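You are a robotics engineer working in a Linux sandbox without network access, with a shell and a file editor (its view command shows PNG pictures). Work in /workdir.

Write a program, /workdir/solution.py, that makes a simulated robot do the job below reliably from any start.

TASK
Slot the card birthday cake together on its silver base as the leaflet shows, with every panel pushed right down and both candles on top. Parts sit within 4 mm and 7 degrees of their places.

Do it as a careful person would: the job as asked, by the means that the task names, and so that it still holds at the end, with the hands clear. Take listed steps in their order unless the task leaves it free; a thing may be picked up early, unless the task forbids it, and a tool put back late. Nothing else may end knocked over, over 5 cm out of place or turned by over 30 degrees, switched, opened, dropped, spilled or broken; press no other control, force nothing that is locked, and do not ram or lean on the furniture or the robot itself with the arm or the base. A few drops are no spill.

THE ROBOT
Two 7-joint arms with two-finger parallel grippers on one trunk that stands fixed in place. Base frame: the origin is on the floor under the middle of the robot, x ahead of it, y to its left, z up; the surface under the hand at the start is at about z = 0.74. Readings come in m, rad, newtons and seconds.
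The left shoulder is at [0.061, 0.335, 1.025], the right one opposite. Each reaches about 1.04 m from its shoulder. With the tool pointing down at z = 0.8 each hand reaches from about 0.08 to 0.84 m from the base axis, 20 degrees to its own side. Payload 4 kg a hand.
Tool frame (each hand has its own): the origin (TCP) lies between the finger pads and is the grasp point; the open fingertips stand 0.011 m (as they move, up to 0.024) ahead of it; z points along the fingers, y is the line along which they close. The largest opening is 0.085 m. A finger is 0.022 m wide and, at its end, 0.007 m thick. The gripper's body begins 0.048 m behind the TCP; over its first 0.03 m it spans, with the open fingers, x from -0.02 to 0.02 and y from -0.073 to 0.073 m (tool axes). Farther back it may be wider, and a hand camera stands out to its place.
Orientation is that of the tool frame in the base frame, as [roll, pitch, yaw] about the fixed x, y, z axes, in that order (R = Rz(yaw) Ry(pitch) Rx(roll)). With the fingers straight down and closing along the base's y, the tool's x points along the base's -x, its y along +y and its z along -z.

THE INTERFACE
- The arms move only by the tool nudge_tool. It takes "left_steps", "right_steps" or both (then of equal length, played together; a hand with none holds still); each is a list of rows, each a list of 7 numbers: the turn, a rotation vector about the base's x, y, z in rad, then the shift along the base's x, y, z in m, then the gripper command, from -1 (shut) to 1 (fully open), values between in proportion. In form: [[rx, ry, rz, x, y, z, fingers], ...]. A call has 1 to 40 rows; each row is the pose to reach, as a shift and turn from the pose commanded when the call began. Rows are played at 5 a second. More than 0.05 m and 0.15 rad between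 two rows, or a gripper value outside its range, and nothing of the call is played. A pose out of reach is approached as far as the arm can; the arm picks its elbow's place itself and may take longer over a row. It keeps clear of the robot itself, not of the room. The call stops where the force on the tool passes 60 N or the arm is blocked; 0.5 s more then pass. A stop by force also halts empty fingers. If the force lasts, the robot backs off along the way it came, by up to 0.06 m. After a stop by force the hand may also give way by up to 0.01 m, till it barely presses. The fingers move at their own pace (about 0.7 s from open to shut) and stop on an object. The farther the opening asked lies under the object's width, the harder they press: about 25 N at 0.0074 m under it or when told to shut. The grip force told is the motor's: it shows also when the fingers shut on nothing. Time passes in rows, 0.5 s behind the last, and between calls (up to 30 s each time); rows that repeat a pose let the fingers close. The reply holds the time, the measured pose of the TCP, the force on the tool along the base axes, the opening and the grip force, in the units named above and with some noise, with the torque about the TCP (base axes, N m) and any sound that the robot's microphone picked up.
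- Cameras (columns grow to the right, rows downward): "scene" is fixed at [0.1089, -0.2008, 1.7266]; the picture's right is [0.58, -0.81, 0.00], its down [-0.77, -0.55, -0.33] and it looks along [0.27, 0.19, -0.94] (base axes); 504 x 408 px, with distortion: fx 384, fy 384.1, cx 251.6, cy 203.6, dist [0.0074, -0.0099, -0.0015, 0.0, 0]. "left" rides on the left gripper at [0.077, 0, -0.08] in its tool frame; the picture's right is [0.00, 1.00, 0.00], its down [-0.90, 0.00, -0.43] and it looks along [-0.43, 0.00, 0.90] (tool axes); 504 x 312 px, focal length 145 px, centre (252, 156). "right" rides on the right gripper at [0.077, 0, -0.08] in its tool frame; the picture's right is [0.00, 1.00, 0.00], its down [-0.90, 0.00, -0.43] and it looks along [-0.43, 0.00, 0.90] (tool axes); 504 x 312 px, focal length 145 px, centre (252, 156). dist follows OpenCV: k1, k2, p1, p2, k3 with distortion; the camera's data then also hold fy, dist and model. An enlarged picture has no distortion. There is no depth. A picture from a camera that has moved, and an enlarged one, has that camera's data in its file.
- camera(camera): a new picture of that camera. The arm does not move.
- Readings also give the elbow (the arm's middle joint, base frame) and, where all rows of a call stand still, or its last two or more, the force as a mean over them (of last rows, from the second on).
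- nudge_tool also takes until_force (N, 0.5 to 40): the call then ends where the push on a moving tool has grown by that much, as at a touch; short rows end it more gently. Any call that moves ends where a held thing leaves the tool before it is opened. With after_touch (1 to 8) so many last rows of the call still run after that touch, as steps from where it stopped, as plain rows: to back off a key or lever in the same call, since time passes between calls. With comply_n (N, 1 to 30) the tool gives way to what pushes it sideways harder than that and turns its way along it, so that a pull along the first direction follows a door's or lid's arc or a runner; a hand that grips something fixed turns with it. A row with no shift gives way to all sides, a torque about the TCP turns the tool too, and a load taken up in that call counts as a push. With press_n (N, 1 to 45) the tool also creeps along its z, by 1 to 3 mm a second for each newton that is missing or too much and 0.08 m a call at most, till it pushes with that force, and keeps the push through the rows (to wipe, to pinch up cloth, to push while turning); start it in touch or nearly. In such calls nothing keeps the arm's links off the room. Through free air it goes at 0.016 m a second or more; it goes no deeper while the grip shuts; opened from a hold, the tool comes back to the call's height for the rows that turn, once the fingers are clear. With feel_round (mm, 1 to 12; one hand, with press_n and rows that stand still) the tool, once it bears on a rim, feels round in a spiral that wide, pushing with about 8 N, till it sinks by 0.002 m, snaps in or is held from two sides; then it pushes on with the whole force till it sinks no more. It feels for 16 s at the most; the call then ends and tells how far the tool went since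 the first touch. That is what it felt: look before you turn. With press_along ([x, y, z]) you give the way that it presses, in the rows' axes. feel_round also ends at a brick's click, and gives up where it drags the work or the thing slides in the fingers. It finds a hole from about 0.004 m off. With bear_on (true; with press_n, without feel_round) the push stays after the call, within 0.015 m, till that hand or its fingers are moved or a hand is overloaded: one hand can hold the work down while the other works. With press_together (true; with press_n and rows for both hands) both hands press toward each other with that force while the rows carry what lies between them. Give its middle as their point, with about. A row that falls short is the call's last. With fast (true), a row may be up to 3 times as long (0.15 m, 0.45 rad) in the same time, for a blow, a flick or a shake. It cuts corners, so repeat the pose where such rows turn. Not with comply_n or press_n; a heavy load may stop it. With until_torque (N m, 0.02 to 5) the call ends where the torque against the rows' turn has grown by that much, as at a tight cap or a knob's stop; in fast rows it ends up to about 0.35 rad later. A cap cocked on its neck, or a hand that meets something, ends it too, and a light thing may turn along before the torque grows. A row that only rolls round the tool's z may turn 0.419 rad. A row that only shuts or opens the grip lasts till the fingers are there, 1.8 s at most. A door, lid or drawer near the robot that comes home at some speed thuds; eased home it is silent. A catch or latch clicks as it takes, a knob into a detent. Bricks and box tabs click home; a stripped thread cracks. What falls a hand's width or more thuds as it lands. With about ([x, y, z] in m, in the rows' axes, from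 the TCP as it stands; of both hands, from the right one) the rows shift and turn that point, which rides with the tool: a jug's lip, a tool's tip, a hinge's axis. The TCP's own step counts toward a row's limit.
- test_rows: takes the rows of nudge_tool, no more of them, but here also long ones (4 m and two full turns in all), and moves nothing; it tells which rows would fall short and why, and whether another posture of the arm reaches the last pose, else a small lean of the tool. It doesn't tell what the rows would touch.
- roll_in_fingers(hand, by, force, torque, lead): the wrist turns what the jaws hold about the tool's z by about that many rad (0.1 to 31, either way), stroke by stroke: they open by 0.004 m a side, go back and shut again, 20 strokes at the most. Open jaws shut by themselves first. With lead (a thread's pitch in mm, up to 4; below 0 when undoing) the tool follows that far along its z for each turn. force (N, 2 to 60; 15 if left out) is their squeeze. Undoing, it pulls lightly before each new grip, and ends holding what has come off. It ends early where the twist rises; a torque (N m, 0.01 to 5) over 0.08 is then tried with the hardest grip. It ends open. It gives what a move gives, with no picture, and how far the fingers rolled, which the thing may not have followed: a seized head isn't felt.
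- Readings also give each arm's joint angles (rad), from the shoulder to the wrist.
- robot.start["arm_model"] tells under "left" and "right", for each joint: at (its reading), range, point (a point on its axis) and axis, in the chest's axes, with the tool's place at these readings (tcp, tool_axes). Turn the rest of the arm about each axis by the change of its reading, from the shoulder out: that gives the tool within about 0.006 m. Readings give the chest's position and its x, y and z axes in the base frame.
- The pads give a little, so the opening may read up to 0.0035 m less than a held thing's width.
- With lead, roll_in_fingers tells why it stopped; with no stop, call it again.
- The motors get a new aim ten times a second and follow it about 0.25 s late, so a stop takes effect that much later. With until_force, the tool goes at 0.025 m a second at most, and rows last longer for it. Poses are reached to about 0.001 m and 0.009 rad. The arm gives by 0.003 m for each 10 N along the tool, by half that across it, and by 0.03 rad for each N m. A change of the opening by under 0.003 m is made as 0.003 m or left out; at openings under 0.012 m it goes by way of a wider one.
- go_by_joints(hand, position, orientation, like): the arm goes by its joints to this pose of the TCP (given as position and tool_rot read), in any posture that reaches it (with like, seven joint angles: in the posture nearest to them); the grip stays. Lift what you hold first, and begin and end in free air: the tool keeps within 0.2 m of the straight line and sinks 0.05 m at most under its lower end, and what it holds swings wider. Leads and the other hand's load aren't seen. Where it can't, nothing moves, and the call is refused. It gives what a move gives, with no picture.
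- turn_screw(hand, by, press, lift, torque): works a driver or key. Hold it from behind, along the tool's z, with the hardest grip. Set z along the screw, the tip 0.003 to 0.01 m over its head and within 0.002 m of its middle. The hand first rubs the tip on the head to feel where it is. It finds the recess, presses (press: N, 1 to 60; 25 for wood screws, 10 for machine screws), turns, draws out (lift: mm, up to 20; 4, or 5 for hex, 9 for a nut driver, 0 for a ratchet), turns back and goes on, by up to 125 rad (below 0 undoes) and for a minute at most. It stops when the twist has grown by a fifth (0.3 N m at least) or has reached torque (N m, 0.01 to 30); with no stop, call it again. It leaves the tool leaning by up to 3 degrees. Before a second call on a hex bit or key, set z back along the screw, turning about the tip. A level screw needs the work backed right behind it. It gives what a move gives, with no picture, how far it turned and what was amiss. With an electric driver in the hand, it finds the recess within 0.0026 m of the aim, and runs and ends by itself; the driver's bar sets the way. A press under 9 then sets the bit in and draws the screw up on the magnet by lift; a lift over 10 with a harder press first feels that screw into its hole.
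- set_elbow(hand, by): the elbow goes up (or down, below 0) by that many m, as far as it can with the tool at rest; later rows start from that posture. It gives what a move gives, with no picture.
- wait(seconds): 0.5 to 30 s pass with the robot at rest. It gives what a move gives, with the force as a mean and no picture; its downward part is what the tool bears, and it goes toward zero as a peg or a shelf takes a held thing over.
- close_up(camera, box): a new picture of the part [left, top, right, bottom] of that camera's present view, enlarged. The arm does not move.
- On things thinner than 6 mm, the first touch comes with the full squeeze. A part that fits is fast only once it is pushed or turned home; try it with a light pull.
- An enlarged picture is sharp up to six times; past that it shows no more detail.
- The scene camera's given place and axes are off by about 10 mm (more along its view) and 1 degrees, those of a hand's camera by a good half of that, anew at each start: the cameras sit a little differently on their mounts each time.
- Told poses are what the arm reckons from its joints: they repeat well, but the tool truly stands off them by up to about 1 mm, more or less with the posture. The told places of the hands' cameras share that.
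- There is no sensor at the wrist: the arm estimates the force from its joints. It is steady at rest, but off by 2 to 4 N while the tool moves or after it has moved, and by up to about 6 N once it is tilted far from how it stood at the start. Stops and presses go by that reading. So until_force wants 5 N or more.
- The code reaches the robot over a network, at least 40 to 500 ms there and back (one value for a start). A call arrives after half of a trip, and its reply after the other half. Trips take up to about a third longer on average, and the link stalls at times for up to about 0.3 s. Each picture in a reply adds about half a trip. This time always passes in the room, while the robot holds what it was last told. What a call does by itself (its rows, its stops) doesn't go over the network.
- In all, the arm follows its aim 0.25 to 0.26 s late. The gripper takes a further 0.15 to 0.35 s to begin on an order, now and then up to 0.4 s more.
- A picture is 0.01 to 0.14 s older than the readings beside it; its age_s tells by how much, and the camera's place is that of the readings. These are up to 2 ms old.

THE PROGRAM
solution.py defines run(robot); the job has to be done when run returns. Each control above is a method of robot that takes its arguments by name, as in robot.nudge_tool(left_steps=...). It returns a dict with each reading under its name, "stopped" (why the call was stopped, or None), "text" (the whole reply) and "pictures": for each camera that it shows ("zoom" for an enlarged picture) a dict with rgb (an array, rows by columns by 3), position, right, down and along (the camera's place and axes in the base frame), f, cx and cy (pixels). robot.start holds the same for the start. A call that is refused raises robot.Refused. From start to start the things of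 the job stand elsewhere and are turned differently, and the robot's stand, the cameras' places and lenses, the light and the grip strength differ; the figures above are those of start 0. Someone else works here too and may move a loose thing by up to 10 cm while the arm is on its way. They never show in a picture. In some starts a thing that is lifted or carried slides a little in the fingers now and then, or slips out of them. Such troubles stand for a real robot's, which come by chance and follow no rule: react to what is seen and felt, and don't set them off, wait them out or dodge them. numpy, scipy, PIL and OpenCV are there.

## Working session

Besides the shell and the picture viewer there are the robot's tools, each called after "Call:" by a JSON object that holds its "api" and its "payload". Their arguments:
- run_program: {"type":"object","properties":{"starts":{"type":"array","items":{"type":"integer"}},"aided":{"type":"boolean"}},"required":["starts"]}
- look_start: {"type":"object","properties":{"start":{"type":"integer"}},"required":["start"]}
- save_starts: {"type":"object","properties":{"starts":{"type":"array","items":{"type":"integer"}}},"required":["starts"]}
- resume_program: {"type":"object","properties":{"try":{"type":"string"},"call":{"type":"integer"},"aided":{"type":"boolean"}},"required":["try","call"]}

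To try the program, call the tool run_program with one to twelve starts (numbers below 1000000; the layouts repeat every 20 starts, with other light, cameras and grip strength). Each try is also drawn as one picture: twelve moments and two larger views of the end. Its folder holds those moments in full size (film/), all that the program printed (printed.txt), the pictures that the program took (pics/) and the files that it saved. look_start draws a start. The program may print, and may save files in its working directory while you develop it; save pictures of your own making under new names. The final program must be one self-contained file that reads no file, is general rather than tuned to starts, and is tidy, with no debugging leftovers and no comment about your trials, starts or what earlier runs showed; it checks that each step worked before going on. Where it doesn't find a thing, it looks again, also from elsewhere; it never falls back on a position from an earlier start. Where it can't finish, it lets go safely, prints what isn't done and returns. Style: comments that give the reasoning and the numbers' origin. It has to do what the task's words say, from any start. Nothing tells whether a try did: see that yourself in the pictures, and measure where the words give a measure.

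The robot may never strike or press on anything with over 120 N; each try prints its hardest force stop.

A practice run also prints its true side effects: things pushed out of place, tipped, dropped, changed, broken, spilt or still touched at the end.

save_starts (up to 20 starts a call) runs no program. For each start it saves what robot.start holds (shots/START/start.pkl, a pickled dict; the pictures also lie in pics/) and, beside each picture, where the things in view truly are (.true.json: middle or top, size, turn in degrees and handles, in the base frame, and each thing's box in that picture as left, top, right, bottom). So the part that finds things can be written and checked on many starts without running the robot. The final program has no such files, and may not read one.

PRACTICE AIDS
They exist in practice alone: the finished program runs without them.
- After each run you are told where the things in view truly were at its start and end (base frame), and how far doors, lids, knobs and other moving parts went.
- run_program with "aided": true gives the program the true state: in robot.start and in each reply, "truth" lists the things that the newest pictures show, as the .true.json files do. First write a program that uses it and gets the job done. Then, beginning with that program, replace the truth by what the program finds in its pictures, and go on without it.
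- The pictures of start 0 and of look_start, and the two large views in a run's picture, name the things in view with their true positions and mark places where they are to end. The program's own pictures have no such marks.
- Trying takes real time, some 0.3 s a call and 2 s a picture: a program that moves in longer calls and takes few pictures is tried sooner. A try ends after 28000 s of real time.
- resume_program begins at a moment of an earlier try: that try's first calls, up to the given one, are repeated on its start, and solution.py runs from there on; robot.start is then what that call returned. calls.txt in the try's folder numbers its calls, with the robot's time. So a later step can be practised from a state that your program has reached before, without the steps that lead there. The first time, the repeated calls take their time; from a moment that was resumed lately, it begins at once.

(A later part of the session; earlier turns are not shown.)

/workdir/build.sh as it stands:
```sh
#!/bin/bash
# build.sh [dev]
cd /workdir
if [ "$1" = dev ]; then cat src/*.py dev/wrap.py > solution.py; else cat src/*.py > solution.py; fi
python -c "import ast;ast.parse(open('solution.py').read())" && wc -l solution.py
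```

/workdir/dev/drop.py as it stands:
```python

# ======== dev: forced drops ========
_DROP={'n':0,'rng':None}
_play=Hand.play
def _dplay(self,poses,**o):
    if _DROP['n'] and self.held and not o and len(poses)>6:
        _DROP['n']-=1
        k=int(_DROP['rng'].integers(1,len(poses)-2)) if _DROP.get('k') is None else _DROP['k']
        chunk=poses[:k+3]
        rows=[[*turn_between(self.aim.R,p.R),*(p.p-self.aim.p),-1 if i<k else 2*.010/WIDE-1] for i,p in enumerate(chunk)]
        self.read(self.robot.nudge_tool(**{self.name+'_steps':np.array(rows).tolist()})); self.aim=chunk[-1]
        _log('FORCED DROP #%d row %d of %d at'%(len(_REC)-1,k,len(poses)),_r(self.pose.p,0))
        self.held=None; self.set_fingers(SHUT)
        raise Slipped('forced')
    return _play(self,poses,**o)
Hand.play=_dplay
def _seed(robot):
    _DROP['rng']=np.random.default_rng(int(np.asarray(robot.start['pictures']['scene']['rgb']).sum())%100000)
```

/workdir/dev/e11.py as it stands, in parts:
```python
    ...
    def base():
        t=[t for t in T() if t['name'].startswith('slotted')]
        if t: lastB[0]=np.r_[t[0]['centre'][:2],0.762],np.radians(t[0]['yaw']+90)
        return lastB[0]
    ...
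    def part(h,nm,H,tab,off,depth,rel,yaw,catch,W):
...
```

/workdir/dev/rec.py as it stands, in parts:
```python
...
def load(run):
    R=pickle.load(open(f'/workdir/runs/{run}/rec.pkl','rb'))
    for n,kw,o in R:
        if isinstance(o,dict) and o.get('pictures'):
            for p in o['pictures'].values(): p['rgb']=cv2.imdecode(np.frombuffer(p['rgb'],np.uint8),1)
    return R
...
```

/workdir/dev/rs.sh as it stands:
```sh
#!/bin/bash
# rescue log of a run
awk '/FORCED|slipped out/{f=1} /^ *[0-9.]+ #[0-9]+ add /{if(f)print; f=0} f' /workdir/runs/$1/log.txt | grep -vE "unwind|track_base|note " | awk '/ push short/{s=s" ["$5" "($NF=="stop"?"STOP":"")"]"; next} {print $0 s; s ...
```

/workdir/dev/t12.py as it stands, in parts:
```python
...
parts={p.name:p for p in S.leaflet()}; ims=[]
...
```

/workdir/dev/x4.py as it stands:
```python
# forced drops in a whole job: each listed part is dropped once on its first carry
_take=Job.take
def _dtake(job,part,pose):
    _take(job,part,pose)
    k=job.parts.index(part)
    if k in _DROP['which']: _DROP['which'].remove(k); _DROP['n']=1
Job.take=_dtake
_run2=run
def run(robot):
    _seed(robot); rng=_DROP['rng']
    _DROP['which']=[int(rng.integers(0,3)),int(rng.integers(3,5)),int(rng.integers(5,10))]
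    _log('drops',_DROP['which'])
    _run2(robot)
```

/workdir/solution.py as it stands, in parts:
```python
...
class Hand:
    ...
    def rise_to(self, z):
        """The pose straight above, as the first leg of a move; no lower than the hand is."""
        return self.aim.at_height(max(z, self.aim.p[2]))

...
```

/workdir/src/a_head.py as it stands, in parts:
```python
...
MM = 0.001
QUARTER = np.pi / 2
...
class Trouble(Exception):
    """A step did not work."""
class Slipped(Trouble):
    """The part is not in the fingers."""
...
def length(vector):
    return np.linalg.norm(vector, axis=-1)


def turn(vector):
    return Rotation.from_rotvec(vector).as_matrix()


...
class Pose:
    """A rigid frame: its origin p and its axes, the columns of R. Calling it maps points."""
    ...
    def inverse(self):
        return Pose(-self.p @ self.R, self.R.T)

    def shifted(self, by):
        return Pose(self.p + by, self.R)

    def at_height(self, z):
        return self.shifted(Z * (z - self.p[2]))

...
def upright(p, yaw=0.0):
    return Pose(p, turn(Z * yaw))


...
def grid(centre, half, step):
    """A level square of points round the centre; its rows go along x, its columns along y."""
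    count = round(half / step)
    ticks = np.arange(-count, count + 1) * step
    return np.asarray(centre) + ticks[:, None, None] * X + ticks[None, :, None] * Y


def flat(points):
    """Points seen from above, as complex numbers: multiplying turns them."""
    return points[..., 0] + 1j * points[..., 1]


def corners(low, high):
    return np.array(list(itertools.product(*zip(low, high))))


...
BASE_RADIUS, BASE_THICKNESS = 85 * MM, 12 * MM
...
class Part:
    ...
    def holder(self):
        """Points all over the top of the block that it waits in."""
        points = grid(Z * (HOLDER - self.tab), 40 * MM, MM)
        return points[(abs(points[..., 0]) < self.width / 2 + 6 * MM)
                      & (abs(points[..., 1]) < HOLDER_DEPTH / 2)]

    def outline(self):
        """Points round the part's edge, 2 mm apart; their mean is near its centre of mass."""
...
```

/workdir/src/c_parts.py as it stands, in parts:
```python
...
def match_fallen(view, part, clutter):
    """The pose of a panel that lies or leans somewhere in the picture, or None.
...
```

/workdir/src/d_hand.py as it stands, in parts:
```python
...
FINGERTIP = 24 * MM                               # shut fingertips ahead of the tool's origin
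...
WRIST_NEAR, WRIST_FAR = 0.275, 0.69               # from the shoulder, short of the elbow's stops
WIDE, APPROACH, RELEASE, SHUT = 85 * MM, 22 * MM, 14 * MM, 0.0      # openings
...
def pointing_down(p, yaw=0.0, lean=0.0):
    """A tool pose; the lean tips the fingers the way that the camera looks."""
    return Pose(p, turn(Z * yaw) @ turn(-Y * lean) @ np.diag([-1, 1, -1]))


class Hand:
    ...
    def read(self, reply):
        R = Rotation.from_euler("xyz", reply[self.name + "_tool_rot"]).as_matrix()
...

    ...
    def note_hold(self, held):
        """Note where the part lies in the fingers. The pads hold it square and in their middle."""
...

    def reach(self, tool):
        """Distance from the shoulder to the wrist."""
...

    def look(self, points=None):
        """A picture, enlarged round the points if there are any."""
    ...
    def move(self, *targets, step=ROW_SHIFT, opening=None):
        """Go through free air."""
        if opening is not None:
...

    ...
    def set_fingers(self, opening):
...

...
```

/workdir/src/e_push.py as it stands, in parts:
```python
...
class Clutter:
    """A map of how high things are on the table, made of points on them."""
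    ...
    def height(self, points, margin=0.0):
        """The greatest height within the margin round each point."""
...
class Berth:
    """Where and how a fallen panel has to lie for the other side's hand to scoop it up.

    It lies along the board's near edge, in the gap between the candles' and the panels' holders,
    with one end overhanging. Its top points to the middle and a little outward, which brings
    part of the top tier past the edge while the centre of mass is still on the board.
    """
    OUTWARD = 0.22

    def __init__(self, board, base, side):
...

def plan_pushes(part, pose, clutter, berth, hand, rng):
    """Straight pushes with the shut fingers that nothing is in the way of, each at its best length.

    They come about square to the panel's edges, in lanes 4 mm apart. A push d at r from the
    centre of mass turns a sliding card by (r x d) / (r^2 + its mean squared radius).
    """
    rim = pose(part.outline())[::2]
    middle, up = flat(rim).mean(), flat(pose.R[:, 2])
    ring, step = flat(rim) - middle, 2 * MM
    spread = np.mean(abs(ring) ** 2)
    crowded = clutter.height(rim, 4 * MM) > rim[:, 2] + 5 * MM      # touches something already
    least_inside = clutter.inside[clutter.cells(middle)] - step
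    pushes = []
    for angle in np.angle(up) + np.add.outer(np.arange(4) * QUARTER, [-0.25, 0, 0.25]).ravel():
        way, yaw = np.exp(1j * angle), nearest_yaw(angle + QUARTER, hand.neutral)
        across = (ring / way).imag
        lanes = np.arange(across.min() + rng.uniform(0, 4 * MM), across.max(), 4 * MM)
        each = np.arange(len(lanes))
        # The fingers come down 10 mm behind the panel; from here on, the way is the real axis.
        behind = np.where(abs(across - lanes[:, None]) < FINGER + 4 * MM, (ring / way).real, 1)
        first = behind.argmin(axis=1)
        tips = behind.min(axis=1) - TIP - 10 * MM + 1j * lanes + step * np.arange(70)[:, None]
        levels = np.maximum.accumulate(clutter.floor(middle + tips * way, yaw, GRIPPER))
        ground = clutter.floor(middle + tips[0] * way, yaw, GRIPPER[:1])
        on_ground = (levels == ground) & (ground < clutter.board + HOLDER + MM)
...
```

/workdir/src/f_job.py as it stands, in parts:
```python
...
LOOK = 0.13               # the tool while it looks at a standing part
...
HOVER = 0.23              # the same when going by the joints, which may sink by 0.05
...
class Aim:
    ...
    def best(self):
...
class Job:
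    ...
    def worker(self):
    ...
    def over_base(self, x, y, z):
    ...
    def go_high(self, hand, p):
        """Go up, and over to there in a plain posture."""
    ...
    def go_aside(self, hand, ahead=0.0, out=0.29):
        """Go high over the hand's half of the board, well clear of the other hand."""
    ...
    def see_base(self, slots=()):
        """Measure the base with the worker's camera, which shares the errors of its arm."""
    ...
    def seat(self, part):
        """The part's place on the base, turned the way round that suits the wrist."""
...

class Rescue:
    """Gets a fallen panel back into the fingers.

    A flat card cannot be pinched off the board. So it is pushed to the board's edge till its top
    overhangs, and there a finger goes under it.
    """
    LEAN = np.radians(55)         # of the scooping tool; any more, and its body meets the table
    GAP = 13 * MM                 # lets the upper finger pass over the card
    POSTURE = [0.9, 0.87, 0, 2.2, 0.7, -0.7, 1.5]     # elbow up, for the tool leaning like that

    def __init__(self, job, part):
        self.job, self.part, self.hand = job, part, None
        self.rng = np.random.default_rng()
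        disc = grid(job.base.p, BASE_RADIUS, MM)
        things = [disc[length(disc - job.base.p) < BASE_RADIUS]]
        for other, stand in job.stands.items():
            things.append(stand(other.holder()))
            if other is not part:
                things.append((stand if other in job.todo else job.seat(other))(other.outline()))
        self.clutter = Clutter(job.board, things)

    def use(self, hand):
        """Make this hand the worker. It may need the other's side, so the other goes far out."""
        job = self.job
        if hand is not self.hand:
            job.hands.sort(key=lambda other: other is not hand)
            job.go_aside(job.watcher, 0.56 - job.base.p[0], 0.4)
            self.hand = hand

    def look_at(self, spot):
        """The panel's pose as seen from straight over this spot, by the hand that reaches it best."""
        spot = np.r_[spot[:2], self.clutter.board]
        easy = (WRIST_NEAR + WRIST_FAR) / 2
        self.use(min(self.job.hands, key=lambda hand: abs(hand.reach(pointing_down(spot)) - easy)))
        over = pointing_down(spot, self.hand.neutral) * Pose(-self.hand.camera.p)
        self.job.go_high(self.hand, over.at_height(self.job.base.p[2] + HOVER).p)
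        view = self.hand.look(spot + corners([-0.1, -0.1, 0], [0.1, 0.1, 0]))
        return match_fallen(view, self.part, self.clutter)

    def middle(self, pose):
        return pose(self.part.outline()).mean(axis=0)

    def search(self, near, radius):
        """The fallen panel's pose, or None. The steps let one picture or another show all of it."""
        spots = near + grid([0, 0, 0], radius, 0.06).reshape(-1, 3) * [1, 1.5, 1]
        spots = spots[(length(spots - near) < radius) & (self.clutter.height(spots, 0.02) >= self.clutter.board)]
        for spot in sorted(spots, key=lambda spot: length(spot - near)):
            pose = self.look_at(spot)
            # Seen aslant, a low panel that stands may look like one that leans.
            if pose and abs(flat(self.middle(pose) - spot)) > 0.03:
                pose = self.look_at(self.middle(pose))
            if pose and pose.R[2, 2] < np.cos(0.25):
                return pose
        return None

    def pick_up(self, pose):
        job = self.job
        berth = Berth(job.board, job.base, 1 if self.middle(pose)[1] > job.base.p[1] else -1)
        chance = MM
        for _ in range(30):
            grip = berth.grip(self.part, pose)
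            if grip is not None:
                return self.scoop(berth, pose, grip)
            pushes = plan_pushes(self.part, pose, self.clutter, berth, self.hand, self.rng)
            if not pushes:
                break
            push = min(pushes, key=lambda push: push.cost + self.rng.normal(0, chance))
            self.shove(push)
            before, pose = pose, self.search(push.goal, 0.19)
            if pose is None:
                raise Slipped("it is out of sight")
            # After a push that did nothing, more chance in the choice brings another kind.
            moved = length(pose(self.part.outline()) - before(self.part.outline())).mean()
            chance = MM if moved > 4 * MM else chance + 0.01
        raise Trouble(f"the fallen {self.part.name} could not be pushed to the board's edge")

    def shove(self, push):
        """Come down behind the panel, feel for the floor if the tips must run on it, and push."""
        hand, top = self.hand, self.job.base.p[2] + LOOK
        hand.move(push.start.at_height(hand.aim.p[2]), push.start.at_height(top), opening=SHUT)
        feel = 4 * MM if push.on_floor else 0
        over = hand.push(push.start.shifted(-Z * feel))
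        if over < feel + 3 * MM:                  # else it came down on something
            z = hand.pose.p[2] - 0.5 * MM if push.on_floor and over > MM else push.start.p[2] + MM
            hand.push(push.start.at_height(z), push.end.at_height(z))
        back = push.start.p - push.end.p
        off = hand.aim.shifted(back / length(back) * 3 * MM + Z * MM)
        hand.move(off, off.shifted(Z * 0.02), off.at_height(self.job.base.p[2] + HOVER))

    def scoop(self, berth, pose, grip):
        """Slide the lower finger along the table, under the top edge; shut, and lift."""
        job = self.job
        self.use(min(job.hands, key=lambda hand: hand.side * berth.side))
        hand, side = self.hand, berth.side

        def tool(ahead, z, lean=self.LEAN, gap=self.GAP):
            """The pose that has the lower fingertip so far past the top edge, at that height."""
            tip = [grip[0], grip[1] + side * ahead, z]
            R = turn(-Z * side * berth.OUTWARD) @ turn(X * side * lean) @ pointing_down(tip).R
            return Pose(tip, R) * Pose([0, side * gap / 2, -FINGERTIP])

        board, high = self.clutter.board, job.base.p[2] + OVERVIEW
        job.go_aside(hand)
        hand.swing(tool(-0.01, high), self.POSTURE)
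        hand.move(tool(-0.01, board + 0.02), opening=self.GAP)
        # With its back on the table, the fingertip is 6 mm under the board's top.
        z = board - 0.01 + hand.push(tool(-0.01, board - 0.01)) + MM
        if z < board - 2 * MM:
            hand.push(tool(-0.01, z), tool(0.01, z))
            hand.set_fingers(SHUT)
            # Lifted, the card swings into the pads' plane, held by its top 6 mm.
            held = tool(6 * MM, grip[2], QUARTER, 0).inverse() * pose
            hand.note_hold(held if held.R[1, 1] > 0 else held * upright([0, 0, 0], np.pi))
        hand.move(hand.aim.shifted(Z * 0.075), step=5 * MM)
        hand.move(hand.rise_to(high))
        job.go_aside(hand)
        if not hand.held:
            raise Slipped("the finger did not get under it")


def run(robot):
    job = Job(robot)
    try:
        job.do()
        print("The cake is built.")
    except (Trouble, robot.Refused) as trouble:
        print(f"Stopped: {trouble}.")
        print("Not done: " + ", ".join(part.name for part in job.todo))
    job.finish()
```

```bash
cd /workdir && cp -r src old/src_v4 && python - <<'E'
import re
s=open('src/f_job.py').read()
a=s.index('class Rescue:'); b=s.index('def run(robot):')
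s=s[:a]+'''class Rescue:
    """Gets a fallen panel back into the fingers.

    A flat card cannot be pinched off the board. So it is pushed to the board's edge till its top
    overhangs, and there a finger goes under it.
    """
    LEAN = np.radians(55)         # of the scooping tool; any more, and its body meets the table
    GAP = 13 * MM                 # lets the upper finger pass over the card

    def __init__(self, job, part):
        self.job, self.part, self.hand = job, part, None
        self.clutter = self.chart()

    def chart(self):
        """The map of the board, the base, the holders and the other parts."""
        job = self.job
        disc = grid(job.base.p, BASE_RADIUS, MM)
        things = [disc[length(disc - job.base.p) < BASE_RADIUS]]
        for other, stand in job.stands.items():
            things.append(stand(other.holder()))
            if other is not self.part:
                things.append((stand if other in job.todo else job.seat(other))(other.outline()))
        return Clutter(job.board, things)

    def use(self, hand):
        """Make this hand the worker. It may need the other's side, so the other goes far out."""
        job = self.job
        if hand is not self.hand:
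            job.hands.sort(key=lambda other: other is not hand)
            job.go_aside(job.watcher, 0.56 - job.base.p[0], 0.4)
            self.hand = hand

    def look_at(self, spot):
        """The panel's pose as seen from straight over this spot, by the hand that reaches it best."""
        spot = np.r_[spot[:2], self.clutter.board]
        easy = (WRIST_NEAR + WRIST_FAR) / 2
        self.use(min(self.job.hands, key=lambda hand: abs(hand.reach(pointing_down(spot)) - easy)))
        over = pointing_down(spot, self.hand.neutral) * Pose(-self.hand.camera.p)
        self.job.go_high(self.hand, over.at_height(self.job.base.p[2] + HOVER).p)
        view = self.hand.look(spot + corners([-0.1, -0.1, 0], [0.1, 0.1, 0]))
        return match_fallen(view, self.part, self.clutter)

    def middle(self, pose):
        return pose(self.part.outline()).mean(axis=0)

    def search(self, near, radius):
        """The fallen panel's pose, or None. The steps let one picture or another show all of it."""
        spots = near + grid([0, 0, 0], radius, 0.06).reshape(-1, 3) * [1, 1.5, 1]
        spots = spots[(length(spots - near) < radius) & (self.clutter.height(spots, 0.02) >= self.clutter.board)]
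        for spot in sorted(spots, key=lambda spot: length(spot - near)):
            pose = self.look_at(spot)
            # Seen aslant, a low panel that stands may look like one that leans.
            if pose and abs(flat(self.middle(pose) - spot)) > 0.03:
                pose = self.look_at(self.middle(pose))
            if pose and pose.R[2, 2] < np.cos(0.25):
                return pose
        return None

    def pick_up(self, pose):
        """Push the panel to its berth, looking after each push, and scoop it up."""
        job = self.job
        berth = Berth(job.board, job.base, 1 if self.middle(pose)[1] > job.base.p[1] else -1)
        duds = []                 # where the last pushes began that did nothing
        for _ in range(30):
            grip = berth.grip(self.part, pose)
            if grip is not None:
                return self.scoop(berth, pose, grip)
            pushes = plan_pushes(self.part, pose, self.clutter, berth, self.hand)
            if not pushes:
                break
            push = min(pushes, key=lambda push: (
                sum(length(push.start.p - dud) < 0.015 for dud in duds), push.cost))
            self.shove(push, max(0.8 - 0.4 * len(duds), 0) * MM)
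            with suppress(Trouble):               # the panel may have pushed the base along
                job.see_base()
            self.clutter = self.chart()
            before, pose = pose, self.search(push.goal, 0.19)
            if pose is None:
                raise Slipped("it is out of sight")
            moved = length(pose(self.part.outline()) - before(self.part.outline())).mean()
            duds = [] if moved > 4 * MM else duds + [push.start.p]
        raise Trouble(f"the fallen {self.part.name} could not be pushed to the board's edge")

    def shove(self, push, skim):
        """Come down behind the panel and push; to meet a flat one, skim the floor as it is felt."""
        hand, top = self.hand, self.job.base.p[2] + LOOK
        hand.move(push.start.at_height(hand.aim.p[2]), push.start.at_height(top), opening=SHUT)
        feel = 4 * MM if push.on_floor else 0
        over = hand.push(push.start.shifted(-Z * feel))
        if over < feel + 3 * MM:                  # else it came down on something
            z = hand.pose.p[2] + skim if push.on_floor and over > MM else push.start.p[2] + MM
            hand.push(push.start.at_height(z), push.start.at_height(z), push.end.at_height(z))
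        back = push.start.p - push.end.p
        off = hand.aim.shifted(back / length(back) * 3 * MM + Z * MM)
        hand.move(off, off.shifted(Z * 0.02), off.at_height(self.job.base.p[2] + HOVER))

    def scoop(self, berth, pose, grip):
        """Slide the lower finger along the table, under the top edge; shut, and lift.

        The hand of that side reaches round from the middle, with its camera towards the robot.
        It leans in full only low down; higher up, the wrist would bend past its stop.
        """
        job = self.job
        self.use(max(job.hands, key=lambda hand: hand.side * berth.side))
        hand, side, board = self.hand, berth.side, self.clutter.board

        def tool(ahead, z, lean=self.LEAN, gap=self.GAP):
            """The pose that has the lower fingertip so far past the top edge, at that height."""
            tip = [grip[0], grip[1] + side * ahead, z]
            R = turn(-Z * side * berth.OUTWARD) @ turn(X * side * lean) @ pointing_down(tip).R
            return Pose(tip, R) * Pose([0, side * gap / 2, -FINGERTIP])

        way = [pointing_down(job.over_base(-0.1, side * 0.15, HOVER), side * QUARTER),
               tool(0, board + 0.18, lean=0.35), tool(0, board + 0.08)]
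        job.go_aside(hand)
        hand.move(*way, tool(-0.01, board + 0.02), opening=self.GAP)
        # With its back on the table, the fingertip is 6 mm under the board's top.
        z = board - 0.01 + hand.push(tool(-0.01, board - 0.01)) + MM
        if z < board - 2 * MM:
            hand.push(tool(-0.01, z), tool(0.01, z))
            hand.set_fingers(SHUT)
            # Lifted, the card swings into the pads' plane, held by its top 6 mm.
            held = tool(6 * MM, grip[2], QUARTER, 0).inverse() * pose
            hand.note_hold(held if held.R[1, 1] > 0 else held * upright([0, 0, 0], np.pi))
        try:
            hand.move(hand.aim.at_height(way[-1].p[2]), step=5 * MM)
        finally:
            hand.move(*way[::-1])
        job.go_aside(hand)
        if not hand.held:
            raise Slipped("the finger did not get under it")


'''+s[b:]
open('src/f_job.py','w').write(s)
s=open('src/e_push.py').read()
s=s.replace("berth, hand, rng):","berth, hand):").replace("across.min() + rng.uniform(0, 4 * MM)","across.min() + 2 * MM").replace("for the other side's hand to scoop it up","to be scooped up")
open('src/e_push.py','w').write(s)
E
sed -i 's/lambda r,s,p:\(.\)%s %s -> %s floor/lambda r,s,p,k:\1%s %s -> %s floor/' dev/wrap.py; grep -n "'shove'" dev/wrap.py | cut -c1-100; cat dev/t17.py
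```

```text
59:_after(Rescue,'shove',lambda r,s,p,k:'%s %s -> %s floor %s goal %s cost %.0f'%(s.hand.name,_r(p.s
# offline closed loop with a noisy model
import sys; sys.path.insert(0,'/workdir/dev')
from t12 import *
class H:
    def __init__(s,side): s.side=side; s.neutral=side*np.pi; s.shoulder=S.SHOULDER*[1,side,1]
    reach=S.Hand.reach
def sim(p,pose,push,cl,rng):
    rim=pose(p.outline()); P=S.flat(rim); c=P.mean(); a,b=S.flat(push.start.p),S.flat(push.end.p); way=(b-a)/abs(b-a)
    a+=rng.normal(0,.0015)+1j*rng.normal(0,.0015); rho=np.mean(abs(P-c)**2)*rng.uniform(.6,1.5); tot=0; c0=c; ring=P-c
    for u in np.arange(0,abs(b-a),.001):
        q=(c+ring*np.exp(1j*tot)-a)/way-u; d=np.where(abs(q.imag)<.011,.007-q.real,0); k=d.argmax(); d=min(max(d[k],0),.002)
        r=ring[k]*np.exp(1j*tot)/way; w=-r.imag*d/(rho+abs(r)**2); c+=way*(d-1j*w*r); tot+=w
    tot+=rng.normal(0,.03)
    R=S.turn(S.Z*tot); m=rim.mean(0); new=S.Pose(np.array([c.real,c.imag,m[2]])-R@m,R)*pose
    rim=new(p.outline())
    if cl.height(rim).max()<cl.board+.002:
        up=S.flat(new.R[:,2]); up=np.array([up.real,up.imag,0])/abs(up); Rn=np.c_[np.cross(S.Z,up),S.Z,up]
        new=S.Pose(np.array([c.real,c.imag,cl.board+.002])-Rn@p.outline().mean(0),Rn)
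    return new
ims=[]; rng=np.random.default_rng(int(sys.argv[1]) if len(sys.argv)>1 else 0)
for d in sorted(glob.glob('/workdir/runs/032_start*')):
    run=os.path.basename(d); R=load(run)
    for c in pickle.load(open(d+'/fell.pkl','rb')):
        cl=true_clutter(R,c); p=parts[c['part']]; pose=S.match_fallen(S.View(pic(R,c['idx'][1]),S.Pose(*c['mount'])),p,cl)
        if not pose: continue
        base=S.upright(c['base']); side=1 if pose.p[1]>base.p[1] else -1; berth=S.Berth(cl.points,base,side)
        im=cv2.cvtColor(np.clip((cl.heights-.73)*4000,0,255).astype(np.uint8),cv2.COLOR_GRAY2BGR); im=cv2.resize(im,None,fx=2,fy=2)
        px=lambda z:np.c_[((z-cl.corner)/.001).imag,((z-cl.corner)/.001).real].astype(np.int32)
        res='too many'; t=time.time()
        for n in range(30):
            cv2.polylines(im,[px(S.flat(pose(p.outline())))],True,(0,0,255) if n==0 else (255-n*15%255,200,n*25%255))
            if berth.grip(p,pose) is not None: res='ok'; break
            hand=min([H(1),H(-1)],key=lambda h:abs(h.reach(S.pointing_down(pose(S.Z*.02)))-.48))
            P=S.plan_pushes(p,pose,cl,berth,hand,rng)
            if not P: res='stuck'; break
            push=min(P,key=lambda q:q.cost+rng.normal(0,.001))
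            cv2.arrowedLine(im,*[tuple(px(np.array([S.flat(q.p)]))[0].tolist()) for q in (push.start,push.end)],(0,255,255))
            pose=sim(p,pose,push,cl,rng)
        print(run,p.name,res,n,'%.1fs'%((time.time()-t)/max(n,1)))
        ims.append((im[400:800,560:1010] if side>0 else im[400:800,190:640])[::-1,::-1])
while len(ims)%4: ims.append(ims[0]*0)
cv2.imwrite('/workdir/view/a.png',np.vstack([np.hstack(ims[k:k+4]) for k in range(0,len(ims),4)]))
```

```bash
cd /workdir && python - <<'E'
s=open('src/f_job.py').read()
a=s.index("        try:\n            hand.move(hand.aim.at_height(way[-1]"); b=s.index('def run(robot):')
s=s[:a]+'''            with suppress(Slipped):
                hand.move(hand.rise_to(board + 0.1), step=5 * MM)
                return hand.move(*way[::-1])
        hand.move(hand.rise_to(board + 0.1), *way[::-1])
        raise Slipped("the fingers did not get it off the board")


'''+s[b:]
open('src/f_job.py','w').write(s)
E
sed -i 's/berth,hand,rng)/berth,hand)/' dev/t17.py; ./build.sh; python dev/t17.py; cat src/*.py dev/wrap.py dev/drop.py dev/x4.py > solution.py
```

```text
1533 solution.py
032_start0 medium cream panel ok 4 0.5s
032_start1 low pink panel ok 4 0.4s
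032_start1 medium cream panel ok 3 0.6s
032_start2 tall cream panel ok 11 0.6s
032_start3 medium pink panel ok 6 0.6s
032_start3 tall cream panel ok 16 0.7s
032_start4 tall pink panel ok 4 0.7s
032_start4 low cream panel ok 3 0.5s
032_start5 low pink panel ok 3 0.5s
032_start5 medium cream panel ok 5 0.7s
032_start6 medium pink panel ok 4 0.6s
032_start6 low cream panel ok 2 0.5s
032_start7 low cream panel ok 3 0.4s
```

Call:
{"api": "run_program", "payload": {"starts": [1,5,7,11,12,4], "aided": true}}

```text
start 1: the program ran to its end; ended at 341 s after 159 calls; force stops 0; side effects: none; picture: runs/040_start1/film.png
truly, at the start (base frame, m): low pink card panel middle [0.328, 0.305, 0.771], turned -90.0 degrees; medium pink card panel middle [0.497, 0.305, 0.785], turned -90.0 degrees; tall pink card panel middle [0.553, 0.305, 0.798], turned -90.0 degrees; medium pink card panel middle [0.441, 0.305, 0.785], turned -90.0 degrees; low pink card panel middle [0.384, 0.305, 0.771], turned -90.0 degrees; low cream card panel middle [0.384, -0.275, 0.767], turned -90.0 degrees; medium cream card panel middle [0.44, -0.275, 0.781], turned -90.0 degrees; tall cream card panel middle [0.552, -0.275, 0.794], turned -90.0 degrees; medium cream card panel middle [0.496, -0.275, 0.781], turned -90.0 degrees; low cream card panel middle [0.328, -0.275, 0.767], turned -90.0 degrees; card candle middle [0.325, 0.055, 0.777], turned -90.0 degrees; card candle middle [0.325, -0.025, 0.777], turned -90.0 degrees; slotted silver base middle [0.465, 0.015, 0.756], turned -90.0 degrees; blue project board middle [0.44, 0.015, 0.751], turned -90.0 degrees; birthday cake leaflet middle [0.76, 0.061, 0.873], turned -88.0 degrees
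truly, at the end (base frame, m): low pink card panel middle [0.328, 0.312, 0.771], turned -90.0 degrees; medium pink card panel middle [0.496, 0.305, 0.785], turned -90.0 degrees; tall pink card panel middle [0.343, 0.169, 0.762], turned -31.0 degrees; medium pink card panel middle [0.44, 0.309, 0.785], turned -90.0 degrees; low pink card panel middle [0.384, 0.306, 0.771], turned -90.0 degrees; low cream card panel middle [0.384, -0.275, 0.767], turned -90.0 degrees; medium cream card panel middle [0.44, -0.275, 0.781], turned -90.0 degrees; tall cream card panel middle [0.552, -0.275, 0.794], turned -90.0 degrees; medium cream card panel middle [0.496, -0.275, 0.781], turned -90.0 degrees; low cream card panel middle [0.328, -0.275, 0.767], turned -90.0 degrees; card candle middle [0.325, 0.055, 0.777], turned -90.0 degrees; card candle middle [0.325, -0.025, 0.777], turned -90.0 degrees; blue project board middle [0.44, 0.015, 0.751], turned -90.0 degrees; slotted silver base middle [0.432, 0.154, 0.756], turned -73.0 degrees; pack of backing boards middle [0.6, 0.705, 0.749], turned -2.0 degrees; birthday cake leaflet middle [0.76, 0.061, 0.873], turned -88.0 degrees
Stopped: it found no way there; nothing moved.
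Not done: tall pink panel, medium pink panel, medium pink panel, low pink panel, low pink panel, tall cream panel, medium cream panel, medium cream panel, low cream panel, low cream panel, candle, candle

start 5: the program ran to its end; ended at 233 s after 115 calls; force stops 0; side effects: none; picture: runs/040_start5/film.png
truly, at the start (base frame, m): low pink card panel middle [0.278, 0.255, 0.771], turned -90.0 degrees; medium pink card panel middle [0.447, 0.255, 0.785], turned -90.0 degrees; tall pink card panel middle [0.503, 0.255, 0.798], turned -90.0 degrees; medium pink card panel middle [0.391, 0.255, 0.785], turned -90.0 degrees; low pink card panel middle [0.334, 0.255, 0.771], turned -90.0 degrees; low cream card panel middle [0.334, -0.325, 0.767], turned -90.0 degrees; medium cream card panel middle [0.39, -0.325, 0.781], turned -90.0 degrees; tall cream card panel middle [0.502, -0.325, 0.794], turned -90.0 degrees; medium cream card panel middle [0.446, -0.325, 0.781], turned -90.0 degrees; low cream card panel middle [0.278, -0.325, 0.767], turned -90.0 degrees; card candle middle [0.275, 0.005, 0.777], turned -90.0 degrees; card candle middle [0.275, -0.075, 0.777], turned -90.0 degrees; birthday cake leaflet middle [0.688, 0.094, 0.873], turned -94.0 degrees; slotted silver base middle [0.415, -0.035, 0.756], turned -90.0 degrees; blue project board middle [0.39, -0.035, 0.751], turned -90.0 degrees
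truly, at the end (base frame, m): low pink card panel middle [0.278, 0.255, 0.771], turned -90.0 degrees; medium pink card panel middle [0.445, -0.035, 0.788], turned -90.0 degrees; tall pink card panel middle [0.415, -0.035, 0.801], turned -90.0 degrees; medium pink card panel middle [0.39, 0.255, 0.785], turned -90.0 degrees; low pink card panel middle [0.334, 0.255, 0.771], turned -90.0 degrees; low cream card panel middle [0.334, -0.325, 0.767], turned -90.0 degrees; medium cream card panel middle [0.39, -0.325, 0.781], turned -90.0 degrees; tall cream card panel middle [0.502, -0.325, 0.794], turned -90.0 degrees; medium cream card panel middle [0.446, -0.325, 0.781], turned -90.0 degrees; low cream card panel middle [0.278, -0.325, 0.767], turned -90.0 degrees; card candle middle [0.275, 0.005, 0.777], turned -90.0 degrees; card candle middle [0.275, -0.075, 0.777], turned -90.0 degrees; birthday cake leaflet middle [0.688, 0.094, 0.873], turned -94.0 degrees; slotted silver base middle [0.415, -0.035, 0.756], turned -90.0 degrees; blue project board middle [0.39, -0.035, 0.751], turned -90.0 degrees
Stopped: it found no way there; nothing moved.
Not done: medium pink panel, low pink panel, low pink panel, tall cream panel, medium cream panel, medium cream panel, low cream panel, low cream panel, candle, candle

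start 7: the program ran to its end; ended at 772 s after 322 calls; force stops 0; side effects: none; picture: runs/040_start7/film.png
truly, at the start (base frame, m): low pink card panel middle [0.428, 0.305, 0.771], turned -90.0 degrees; medium pink card panel middle [0.597, 0.305, 0.785], turned -90.0 degrees; tall pink card panel middle [0.653, 0.305, 0.798], turned -90.0 degrees; medium pink card panel middle [0.541, 0.305, 0.785], turned -90.0 degrees; low pink card panel middle [0.484, 0.305, 0.771], turned -90.0 degrees; low cream card panel middle [0.484, -0.275, 0.767], turned -90.0 degrees; medium cream card panel middle [0.54, -0.275, 0.781], turned -90.0 degrees; tall cream card panel middle [0.652, -0.275, 0.794], turned -90.0 degrees; medium cream card panel middle [0.596, -0.275, 0.781], turned -90.0 degrees; low cream card panel middle [0.428, -0.275, 0.767], turned -90.0 degrees; card candle middle [0.425, 0.055, 0.777], turned -90.0 degrees; card candle middle [0.425, -0.025, 0.777], turned -90.0 degrees; slotted silver base middle [0.565, 0.015, 0.756], turned -90.0 degrees; blue project board middle [0.54, 0.015, 0.751], turned -90.0 degrees; birthday cake leaflet middle [0.851, -0.047, 0.873], turned -95.0 degrees
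truly, at the end (base frame, m): low pink card panel middle [0.428, 0.305, 0.771], turned -90.0 degrees; medium pink card panel middle [0.402, 0.163, 0.751], turned 167.0 degrees; tall pink card panel middle [0.565, 0.015, 0.801], turned -90.0 degrees; medium pink card panel middle [0.54, 0.305, 0.785], turned -90.0 degrees; low pink card panel middle [0.484, 0.305, 0.771], turned -90.0 degrees; low cream card panel middle [0.484, -0.275, 0.767], turned -90.0 degrees; medium cream card panel middle [0.54, -0.275, 0.781], turned -90.0 degrees; tall cream card panel middle [0.652, -0.275, 0.794], turned -90.0 degrees; medium cream card panel middle [0.596, -0.275, 0.781], turned -90.0 degrees; low cream card panel middle [0.428, -0.275, 0.767], turned -90.0 degrees; card candle middle [0.425, 0.055, 0.777], turned -90.0 degrees; card candle middle [0.425, -0.025, 0.777], turned -90.0 degrees; slotted silver base middle [0.565, 0.015, 0.756], turned -90.0 degrees; blue project board middle [0.54, 0.015, 0.751], turned -90.0 degrees; birthday cake leaflet middle [0.851, -0.047, 0.873], turned -95.0 degrees
Stopped: the medium pink panel would not go into its place.
Not done: medium pink panel, medium pink panel, low pink panel, low pink panel, tall cream panel, medium cream panel, medium cream panel, low cream panel, low cream panel, candle, candle

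start 11: the program ran to its end; ended at 270 s after 124 calls; force stops 0; side effects: none; picture: runs/040_start11/film.png
truly, at the start (base frame, m): low pink card panel middle [0.328, 0.205, 0.771], turned -90.0 degrees; medium pink card panel middle [0.497, 0.205, 0.785], turned -90.0 degrees; tall pink card panel middle [0.553, 0.205, 0.798], turned -90.0 degrees; medium pink card panel middle [0.441, 0.205, 0.785], turned -90.0 degrees; low pink card panel middle [0.384, 0.205, 0.771], turned -90.0 degrees; low cream card panel middle [0.384, -0.375, 0.767], turned -90.0 degrees; medium cream card panel middle [0.44, -0.375, 0.781], turned -90.0 degrees; tall cream card panel middle [0.552, -0.375, 0.794], turned -90.0 degrees; medium cream card panel middle [0.496, -0.375, 0.781], turned -90.0 degrees; low cream card panel middle [0.328, -0.375, 0.767], turned -90.0 degrees; card candle middle [0.325, -0.045, 0.777], turned -90.0 degrees; card candle middle [0.325, -0.125, 0.777], turned -90.0 degrees; slotted silver base middle [0.465, -0.085, 0.756], turned -90.0 degrees; blue project board middle [0.44, -0.085, 0.751], turned -90.0 degrees; birthday cake leaflet middle [0.765, -0.023, 0.873], turned -76.0 degrees
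truly, at the end (base frame, m): low pink card panel middle [0.328, 0.205, 0.771], turned -90.0 degrees; medium pink card panel middle [0.494, 0.205, 0.785], turned -90.0 degrees; tall pink card panel middle [0.537, 0.112, 0.768], turned -63.0 degrees; medium pink card panel middle [0.441, 0.205, 0.785], turned -90.0 degrees; low pink card panel middle [0.384, 0.205, 0.771], turned -90.0 degrees; low cream card panel middle [0.384, -0.375, 0.767], turned -90.0 degrees; medium cream card panel middle [0.44, -0.375, 0.781], turned -90.0 degrees; tall cream card panel middle [0.552, -0.375, 0.794], turned -90.0 degrees; medium cream card panel middle [0.496, -0.375, 0.781], turned -90.0 degrees; low cream card panel middle [0.328, -0.375, 0.767], turned -90.0 degrees; card candle middle [0.325, -0.045, 0.777], turned -90.0 degrees; card candle middle [0.325, -0.125, 0.777], turned -90.0 degrees; slotted silver base middle [0.465, -0.085, 0.756], turned -90.0 degrees; blue project board middle [0.44, -0.085, 0.751], turned -90.0 degrees; birthday cake leaflet middle [0.765, -0.023, 0.873], turned -76.0 degrees
Stopped: it found no way there; nothing moved.
Not done: tall pink panel, medium pink panel, medium pink panel, low pink panel, low pink panel, tall cream panel, medium cream panel, medium cream panel, low cream panel, low cream panel, candle, candle

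start 12: the program ran to its end; ended at 479 s after 301 calls; force stops 0; side effects: none; picture: runs/040_start12/film.png
truly, at the start (base frame, m): low pink card panel middle [0.378, 0.405, 0.771], turned -90.0 degrees; medium pink card panel middle [0.547, 0.405, 0.785], turned -90.0 degrees; tall pink card panel middle [0.603, 0.405, 0.798], turned -90.0 degrees; medium pink card panel middle [0.491, 0.405, 0.785], turned -90.0 degrees; low pink card panel middle [0.434, 0.405, 0.771], turned -90.0 degrees; low cream card panel middle [0.434, -0.175, 0.767], turned -90.0 degrees; medium cream card panel middle [0.49, -0.175, 0.781], turned -90.0 degrees; tall cream card panel middle [0.602, -0.175, 0.794], turned -90.0 degrees; medium cream card panel middle [0.546, -0.175, 0.781], turned -90.0 degrees; low cream card panel middle [0.378, -0.175, 0.767], turned -90.0 degrees; card candle middle [0.375, 0.155, 0.777], turned -90.0 degrees; card candle middle [0.375, 0.075, 0.777], turned -90.0 degrees; slotted silver base middle [0.515, 0.115, 0.756], turned -90.0 degrees; blue project board middle [0.49, 0.115, 0.751], turned -90.0 degrees; birthday cake leaflet middle [0.806, 0.153, 0.873], turned -85.0 degrees
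truly, at the end (base frame, m): low pink card panel middle [0.378, 0.405, 0.771], turned -90.0 degrees; medium pink card panel middle [0.544, 0.405, 0.785], turned -90.0 degrees; tall pink card panel middle [0.579, 0.329, 0.79], turned -68.0 degrees; medium pink card panel middle [0.49, 0.405, 0.785], turned -90.0 degrees; low pink card panel middle [0.434, 0.405, 0.771], turned -90.0 degrees; low cream card panel middle [0.434, -0.175, 0.767], turned -90.0 degrees; medium cream card panel middle [0.49, -0.175, 0.781], turned -90.0 degrees; tall cream card panel middle [0.602, -0.175, 0.794], turned -90.0 degrees; medium cream card panel middle [0.546, -0.175, 0.781], turned -90.0 degrees; low cream card panel middle [0.378, -0.175, 0.767], turned -90.0 degrees; card candle middle [0.375, 0.155, 0.777], turned -90.0 degrees; card candle middle [0.375, 0.075, 0.777], turned -90.0 degrees; slotted silver base middle [0.515, 0.115, 0.756], turned -90.0 degrees; blue project board middle [0.49, 0.115, 0.751], turned -90.0 degrees; birthday cake leaflet middle [0.806, 0.153, 0.873], turned -85.0 degrees
Stopped: it found no way there; nothing moved.
Not done: tall pink panel, medium pink panel, medium pink panel, low pink panel, low pink panel, tall cream panel, medium cream panel, medium cream panel, low cream panel, low cream panel, candle, candle

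start 4: the program ran to its end; ended at 147 s after 69 calls; force stops 0; side effects: none; picture: runs/040_start4/film.png
truly, at the start (base frame, m): low pink card panel middle [0.278, 0.355, 0.771], turned -90.0 degrees; medium pink card panel middle [0.447, 0.355, 0.785], turned -90.0 degrees; tall pink card panel middle [0.503, 0.355, 0.798], turned -90.0 degrees; medium pink card panel middle [0.391, 0.355, 0.785], turned -90.0 degrees; low pink card panel middle [0.334, 0.355, 0.771], turned -90.0 degrees; low cream card panel middle [0.334, -0.225, 0.767], turned -90.0 degrees; medium cream card panel middle [0.39, -0.225, 0.781], turned -90.0 degrees; tall cream card panel middle [0.502, -0.225, 0.794], turned -90.0 degrees; medium cream card panel middle [0.446, -0.225, 0.781], turned -90.0 degrees; low cream card panel middle [0.278, -0.225, 0.767], turned -90.0 degrees; card candle middle [0.275, 0.105, 0.777], turned -90.0 degrees; card candle middle [0.275, 0.025, 0.777], turned -90.0 degrees; birthday cake leaflet middle [0.684, 0.133, 0.873], turned -90.0 degrees; slotted silver base middle [0.415, 0.065, 0.756], turned -90.0 degrees; blue project board middle [0.39, 0.065, 0.751], turned -90.0 degrees
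truly, at the end (base frame, m): low pink card panel middle [0.278, 0.355, 0.771], turned -90.0 degrees; medium pink card panel middle [0.447, 0.355, 0.785], turned -90.0 degrees; tall pink card panel middle [0.343, 0.193, 0.763], turned -62.0 degrees; medium pink card panel middle [0.391, 0.355, 0.785], turned -90.0 degrees; low pink card panel middle [0.334, 0.355, 0.771], turned -90.0 degrees; low cream card panel middle [0.334, -0.225, 0.767], turned -90.0 degrees; medium cream card panel middle [0.39, -0.225, 0.781], turned -90.0 degrees; tall cream card panel middle [0.502, -0.225, 0.794], turned -90.0 degrees; medium cream card panel middle [0.446, -0.225, 0.781], turned -90.0 degrees; low cream card panel middle [0.278, -0.225, 0.767], turned -90.0 degrees; card candle middle [0.275, 0.105, 0.777], turned -90.0 degrees; card candle middle [0.275, 0.025, 0.777], turned -90.0 degrees; blue project board middle [0.39, 0.065, 0.751], turned -90.0 degrees; slotted silver base middle [0.394, 0.135, 0.756], turned -85.0 degrees
Stopped: it found no way there; nothing moved.
Not done: tall pink panel, medium pink panel, medium pink panel, low pink panel, low pink panel, tall cream panel, medium cream panel, medium cream panel, low cream panel, low cream panel, candle, candle
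```

```bash
cd /workdir && for s in 1 4 5; do echo "=== $s"; dev/rs.sh 040_start$s | cut -c1-170; grep -B1 REFUSED runs/040_start$s/log.txt | head -2 | cut -c1-200; done
```

```text
=== 1
  84.4 FORCED DROP #42 row 9 of 12 at [463, 14, 977]
  85.6 TROUBLE #43 forced
  96.0 #47 match_fallen at [419, 27, 765] up 180 tilt 90 score 0.80 err [-1.3, -0.1, 2] tyaw -90.0 ttilt 90 
  97.3 #49 match_fallen at [419, 27, 765] up 180 tilt 90 score 0.87 err [-1.5, -0, 1.6] tyaw -90.0 ttilt 90 
 112.1 #53 shove left [471, -28, 762] -> [437, 106] floor True goal [347, 135] cost 100  [4.0 STOP] [1.6 STOP]
 120.7 #59 match_fallen at [410, 72, 764] up -180 tilt 90 score 0.86 err [0.1, 1, 1.3] tyaw -90.0 ttilt 90 
 129.0 #62 match_fallen at [409, 71, 765] up 180 tilt 90 score 0.87 err [-1, -0.1, 1.8] tyaw -90.0 ttilt 90 
 144.6 #66 shove left [461, 29, 762] -> [433, 140] floor True goal [342, 164] cost 67  [4.0 ] [1.5 ]
 153.1 #72 match_fallen at [393, 141, 765] up -179 tilt 90 score 0.87 err [0.5, 0.7, 1.6] tyaw -89.0 ttilt 90 
 161.2 #75 match_fallen at [392, 140, 765] up -179 tilt 90 score 0.86 err [-0.4, -0.5, 1.9] tyaw -89.0 ttilt 90 
 178.1 #79 shove left [445, 178, 762] -> [340, 203] floor True goal [322, 146] cost 93  [3.8 STOP] [1.6 ]
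 189.9 #85 match_fallen at [324, 154, 764] up -165 tilt 90 score 0.89 err [-0.3, 1.3, 1.4] tyaw -75.0 ttilt 90 
 206.1 #89 shove right [321, 81, 762] -> [402, 128] floor True goal [364, 184] cost 128  [3.6 STOP] [1.7 ]
 209.3 #94 match_fallen at [375, 183, 764] up -160 tilt 90 score 0.86 err [-0.3, 1.3, 1.4] tyaw -70.0 ttilt 90 
 222.4 #98 shove right [439, 166, 762] -> [402, 141] floor True goal [354, 175] cost 162  [3.7 ] [1.7 STOP]
 225.4 #101 match_fallen at [370, 181, 764] up -164 tilt 90 score 0.86 err [0.4, 0.5, 1.4] tyaw -74.0 ttilt 90 
 237.9 #105 shove right [313, 211, 753] -> [314, 177] floor False goal [372, 168] cost 157  [-0.5 ] [-0.0 ]
 239.0 #108 match_fallen at [374, 180, 765] up -138 tilt 90 score 0.85 err [-0.3, 0.6, 1.7] tyaw -48.0 ttilt 90 
 251.8 #112 shove right [424, 214, 762] -> [406, 198] floor True goal [363, 171] cost 135  [3.7 ] [1.5 ]
 254.9 #115 match_fallen at [369, 176, 764] up -138 tilt 90 score 0.85 err [-0.2, 0.9, 1.3] tyaw -48.0 ttilt 90 
 268.0 #119 shove right [403, 115, 762] -> [379, 142] floor True goal [353, 196] cost 130  [3.6 ] [1.3 ]
 271.5 #122 match_fallen at [355, 195, 765] up -144 tilt 90 score 0.85 err [0.5, 0.3, 1.7] tyaw -54.0 ttilt 90 
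 284.6 #126 shove right [291, 203, 753] -> [304, 170] floor False goal [362, 182] cost 128  [-0.5 ] [-0.1 ]
 286.6 #129 match_fallen at [359, 190, 765] up -124 tilt 90 score 0.84 err [0.2, 0.9, 1.8] tyaw -34.0 ttilt 90 
 302.7 #133 shove right [392, 243, 762] -> [316, 175] floor True goal [299, 125] cost 80  [0.1 ] [0.3 ]
 305.4 #136 match_fallen None 
 306.8 #138 match_fallen None 
 308.4 #140 match_fallen None 
 310.9 #142 match_fallen None 
 313.8 #144 match_fallen None 
 316.3 #146 match_fallen None 
 323.7 #149 match_fallen None 
 325.2 #151 match_fallen None 
 328.0 #153 match_fallen None 
 331.7 #155 match_fallen None 
 337.2 REFUSED go_by_joints it found no way there; nothing moved
 337.2 #156 unwind left off [-0.3, -0.0, -0.2] q [-0.232, 0.6, 0.407, 1.002, -0.227, 1.58, 0.574] 
 337.2 REFUSED go_by_joints it found no way there; nothing moved
=== 4
  84.6 FORCED DROP #42 row 8 of 12 at [414, 64, 977]
  85.8 TROUBLE #43 forced
  96.0 #47 match_fallen at [380, 116, 765] up -180 tilt 90 score 0.85 err [-1.3, -0.5, 2] tyaw -89.0 ttilt 90 
 104.1 #50 match_fallen at [380, 116, 765] up -179 tilt 90 score 0.84 err [-1.6, 0.4, 1.7] tyaw -89.0 ttilt 90 
 119.8 #54 shove right [433, 75, 762] -> [403, 185] floor True goal [312, 209] cost 79  [3.6 ] [1.6 ]
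 122.4 #59 match_fallen at [356, 199, 764] up -176 tilt 90 score 0.85 err [-1.4, 0.1, 1.5] tyaw -86.0 ttilt 90 
 123.7 #61 match_fallen at [356, 200, 765] up -176 tilt 90 score 0.85 err [-1.2, 0.3, 1.9] tyaw -86.0 ttilt 90 
 141.8 #65 shove right [417, 227, 762] -> [285, 251] floor True goal [266, 197] cost 79  [3.5 ] [-0.2 ]
 141.8 REFUSED go_by_joints it found no way there; nothing moved
 141.8 #66 track_base moved [-3.33, 1.0] yaw -0.35 err [-1.0, 0.2, 0.3] tyaw -85.0 ttilt 0 
 141.8 REFUSED go_by_joints it found no way there; nothing moved
=== 5
 165.7 FORCED DROP #86 row 1 of 12 at [391, 254, 952]
 167.1 TROUBLE #87 forced
 177.7 #91 match_fallen None 
 185.9 #94 match_fallen None 
 193.9 #97 match_fallen None 
 197.5 #99 match_fallen None 
 202.1 #101 match_fallen None 
 210.4 #104 match_fallen None 
 218.3 #107 match_fallen None 
 223.0 #109 match_fallen None 
 225.0 #111 match_fallen None 
 228.1 REFUSED go_by_joints it found no way there; nothing moved
 228.1 #112 unwind left off [-0.2, -0.3, -0.3] q [0.154, 0.469, 0.384, 1.216, -0.171, 1.485, 0.206] 
 228.1 REFUSED go_by_joints it found no way there; nothing moved
```

```bash
cd /workdir && python - <<'E'
import pickle
for s in (1,4,5,11,12):
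    R=pickle.load(open(f'runs/040_start{s}/rec.pkl','rb'))
    for i,(n,k,o) in enumerate(R):
        if isinstance(o,str):
            j=max(j for j in range(i) if isinstance(R[j][2],dict) and 'left_position' in R[j][2]); p=R[j][2]; h=k['hand']
            print(s,i,h,[round(x,3) for x in k['position']],'from',p[h+'_position'],p[h+'_tool_rot'],p[h+'_joint angles'],p[h+'_width'],'other',p[('left' if h=='right' else 'right')+'_position'])
E
```

```text
1 157 right [0.221, 0.306, 0.992] from [0.5598, -0.245, 1.0619] [3.138, 0.002, -0.002] [0.38, 0.489, 0.372, 1.185, -0.168, 1.499, -0.037] 0.0 other [0.5597, 0.5549, 1.0617]
4 67 right [0.188, 0.198, 0.992] from [0.2886, 0.2502, 0.9925] [3.138, -0.002, 1.389] [1.347, 0.836, 0.433, 0.787, -0.314, 1.564, 0.344] 0.0 other [0.56, 0.4649, 1.0622]
5 113 right [0.194, 0.254, 0.992] from [0.5599, -0.4358, 1.0628] [3.14, 0.003, 0.003] [0.023, 0.503, 0.415, 1.166, -0.194, 1.513, 0.363] 0.0853 other [0.5598, 0.3641, 1.0619]
11 122 right [0.241, 0.252, 0.992] from [0.56, -0.4841, 1.0621] [3.141, 0.0, 0.003] [-0.084, 0.531, 0.407, 1.119, -0.201, 1.529, 0.452] 0.0852 other [0.5601, 0.3166, 1.0625]
12 299 left [0.26, -0.246, 0.993] from [0.5602, 0.4738, 0.9927] [-3.136, 0.002, 0.004] [-0.265, 0.541, 0.024, 1.297, -0.009, 1.304, 0.286] 0.0851 other [0.5602, -0.285, 1.0625]
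```

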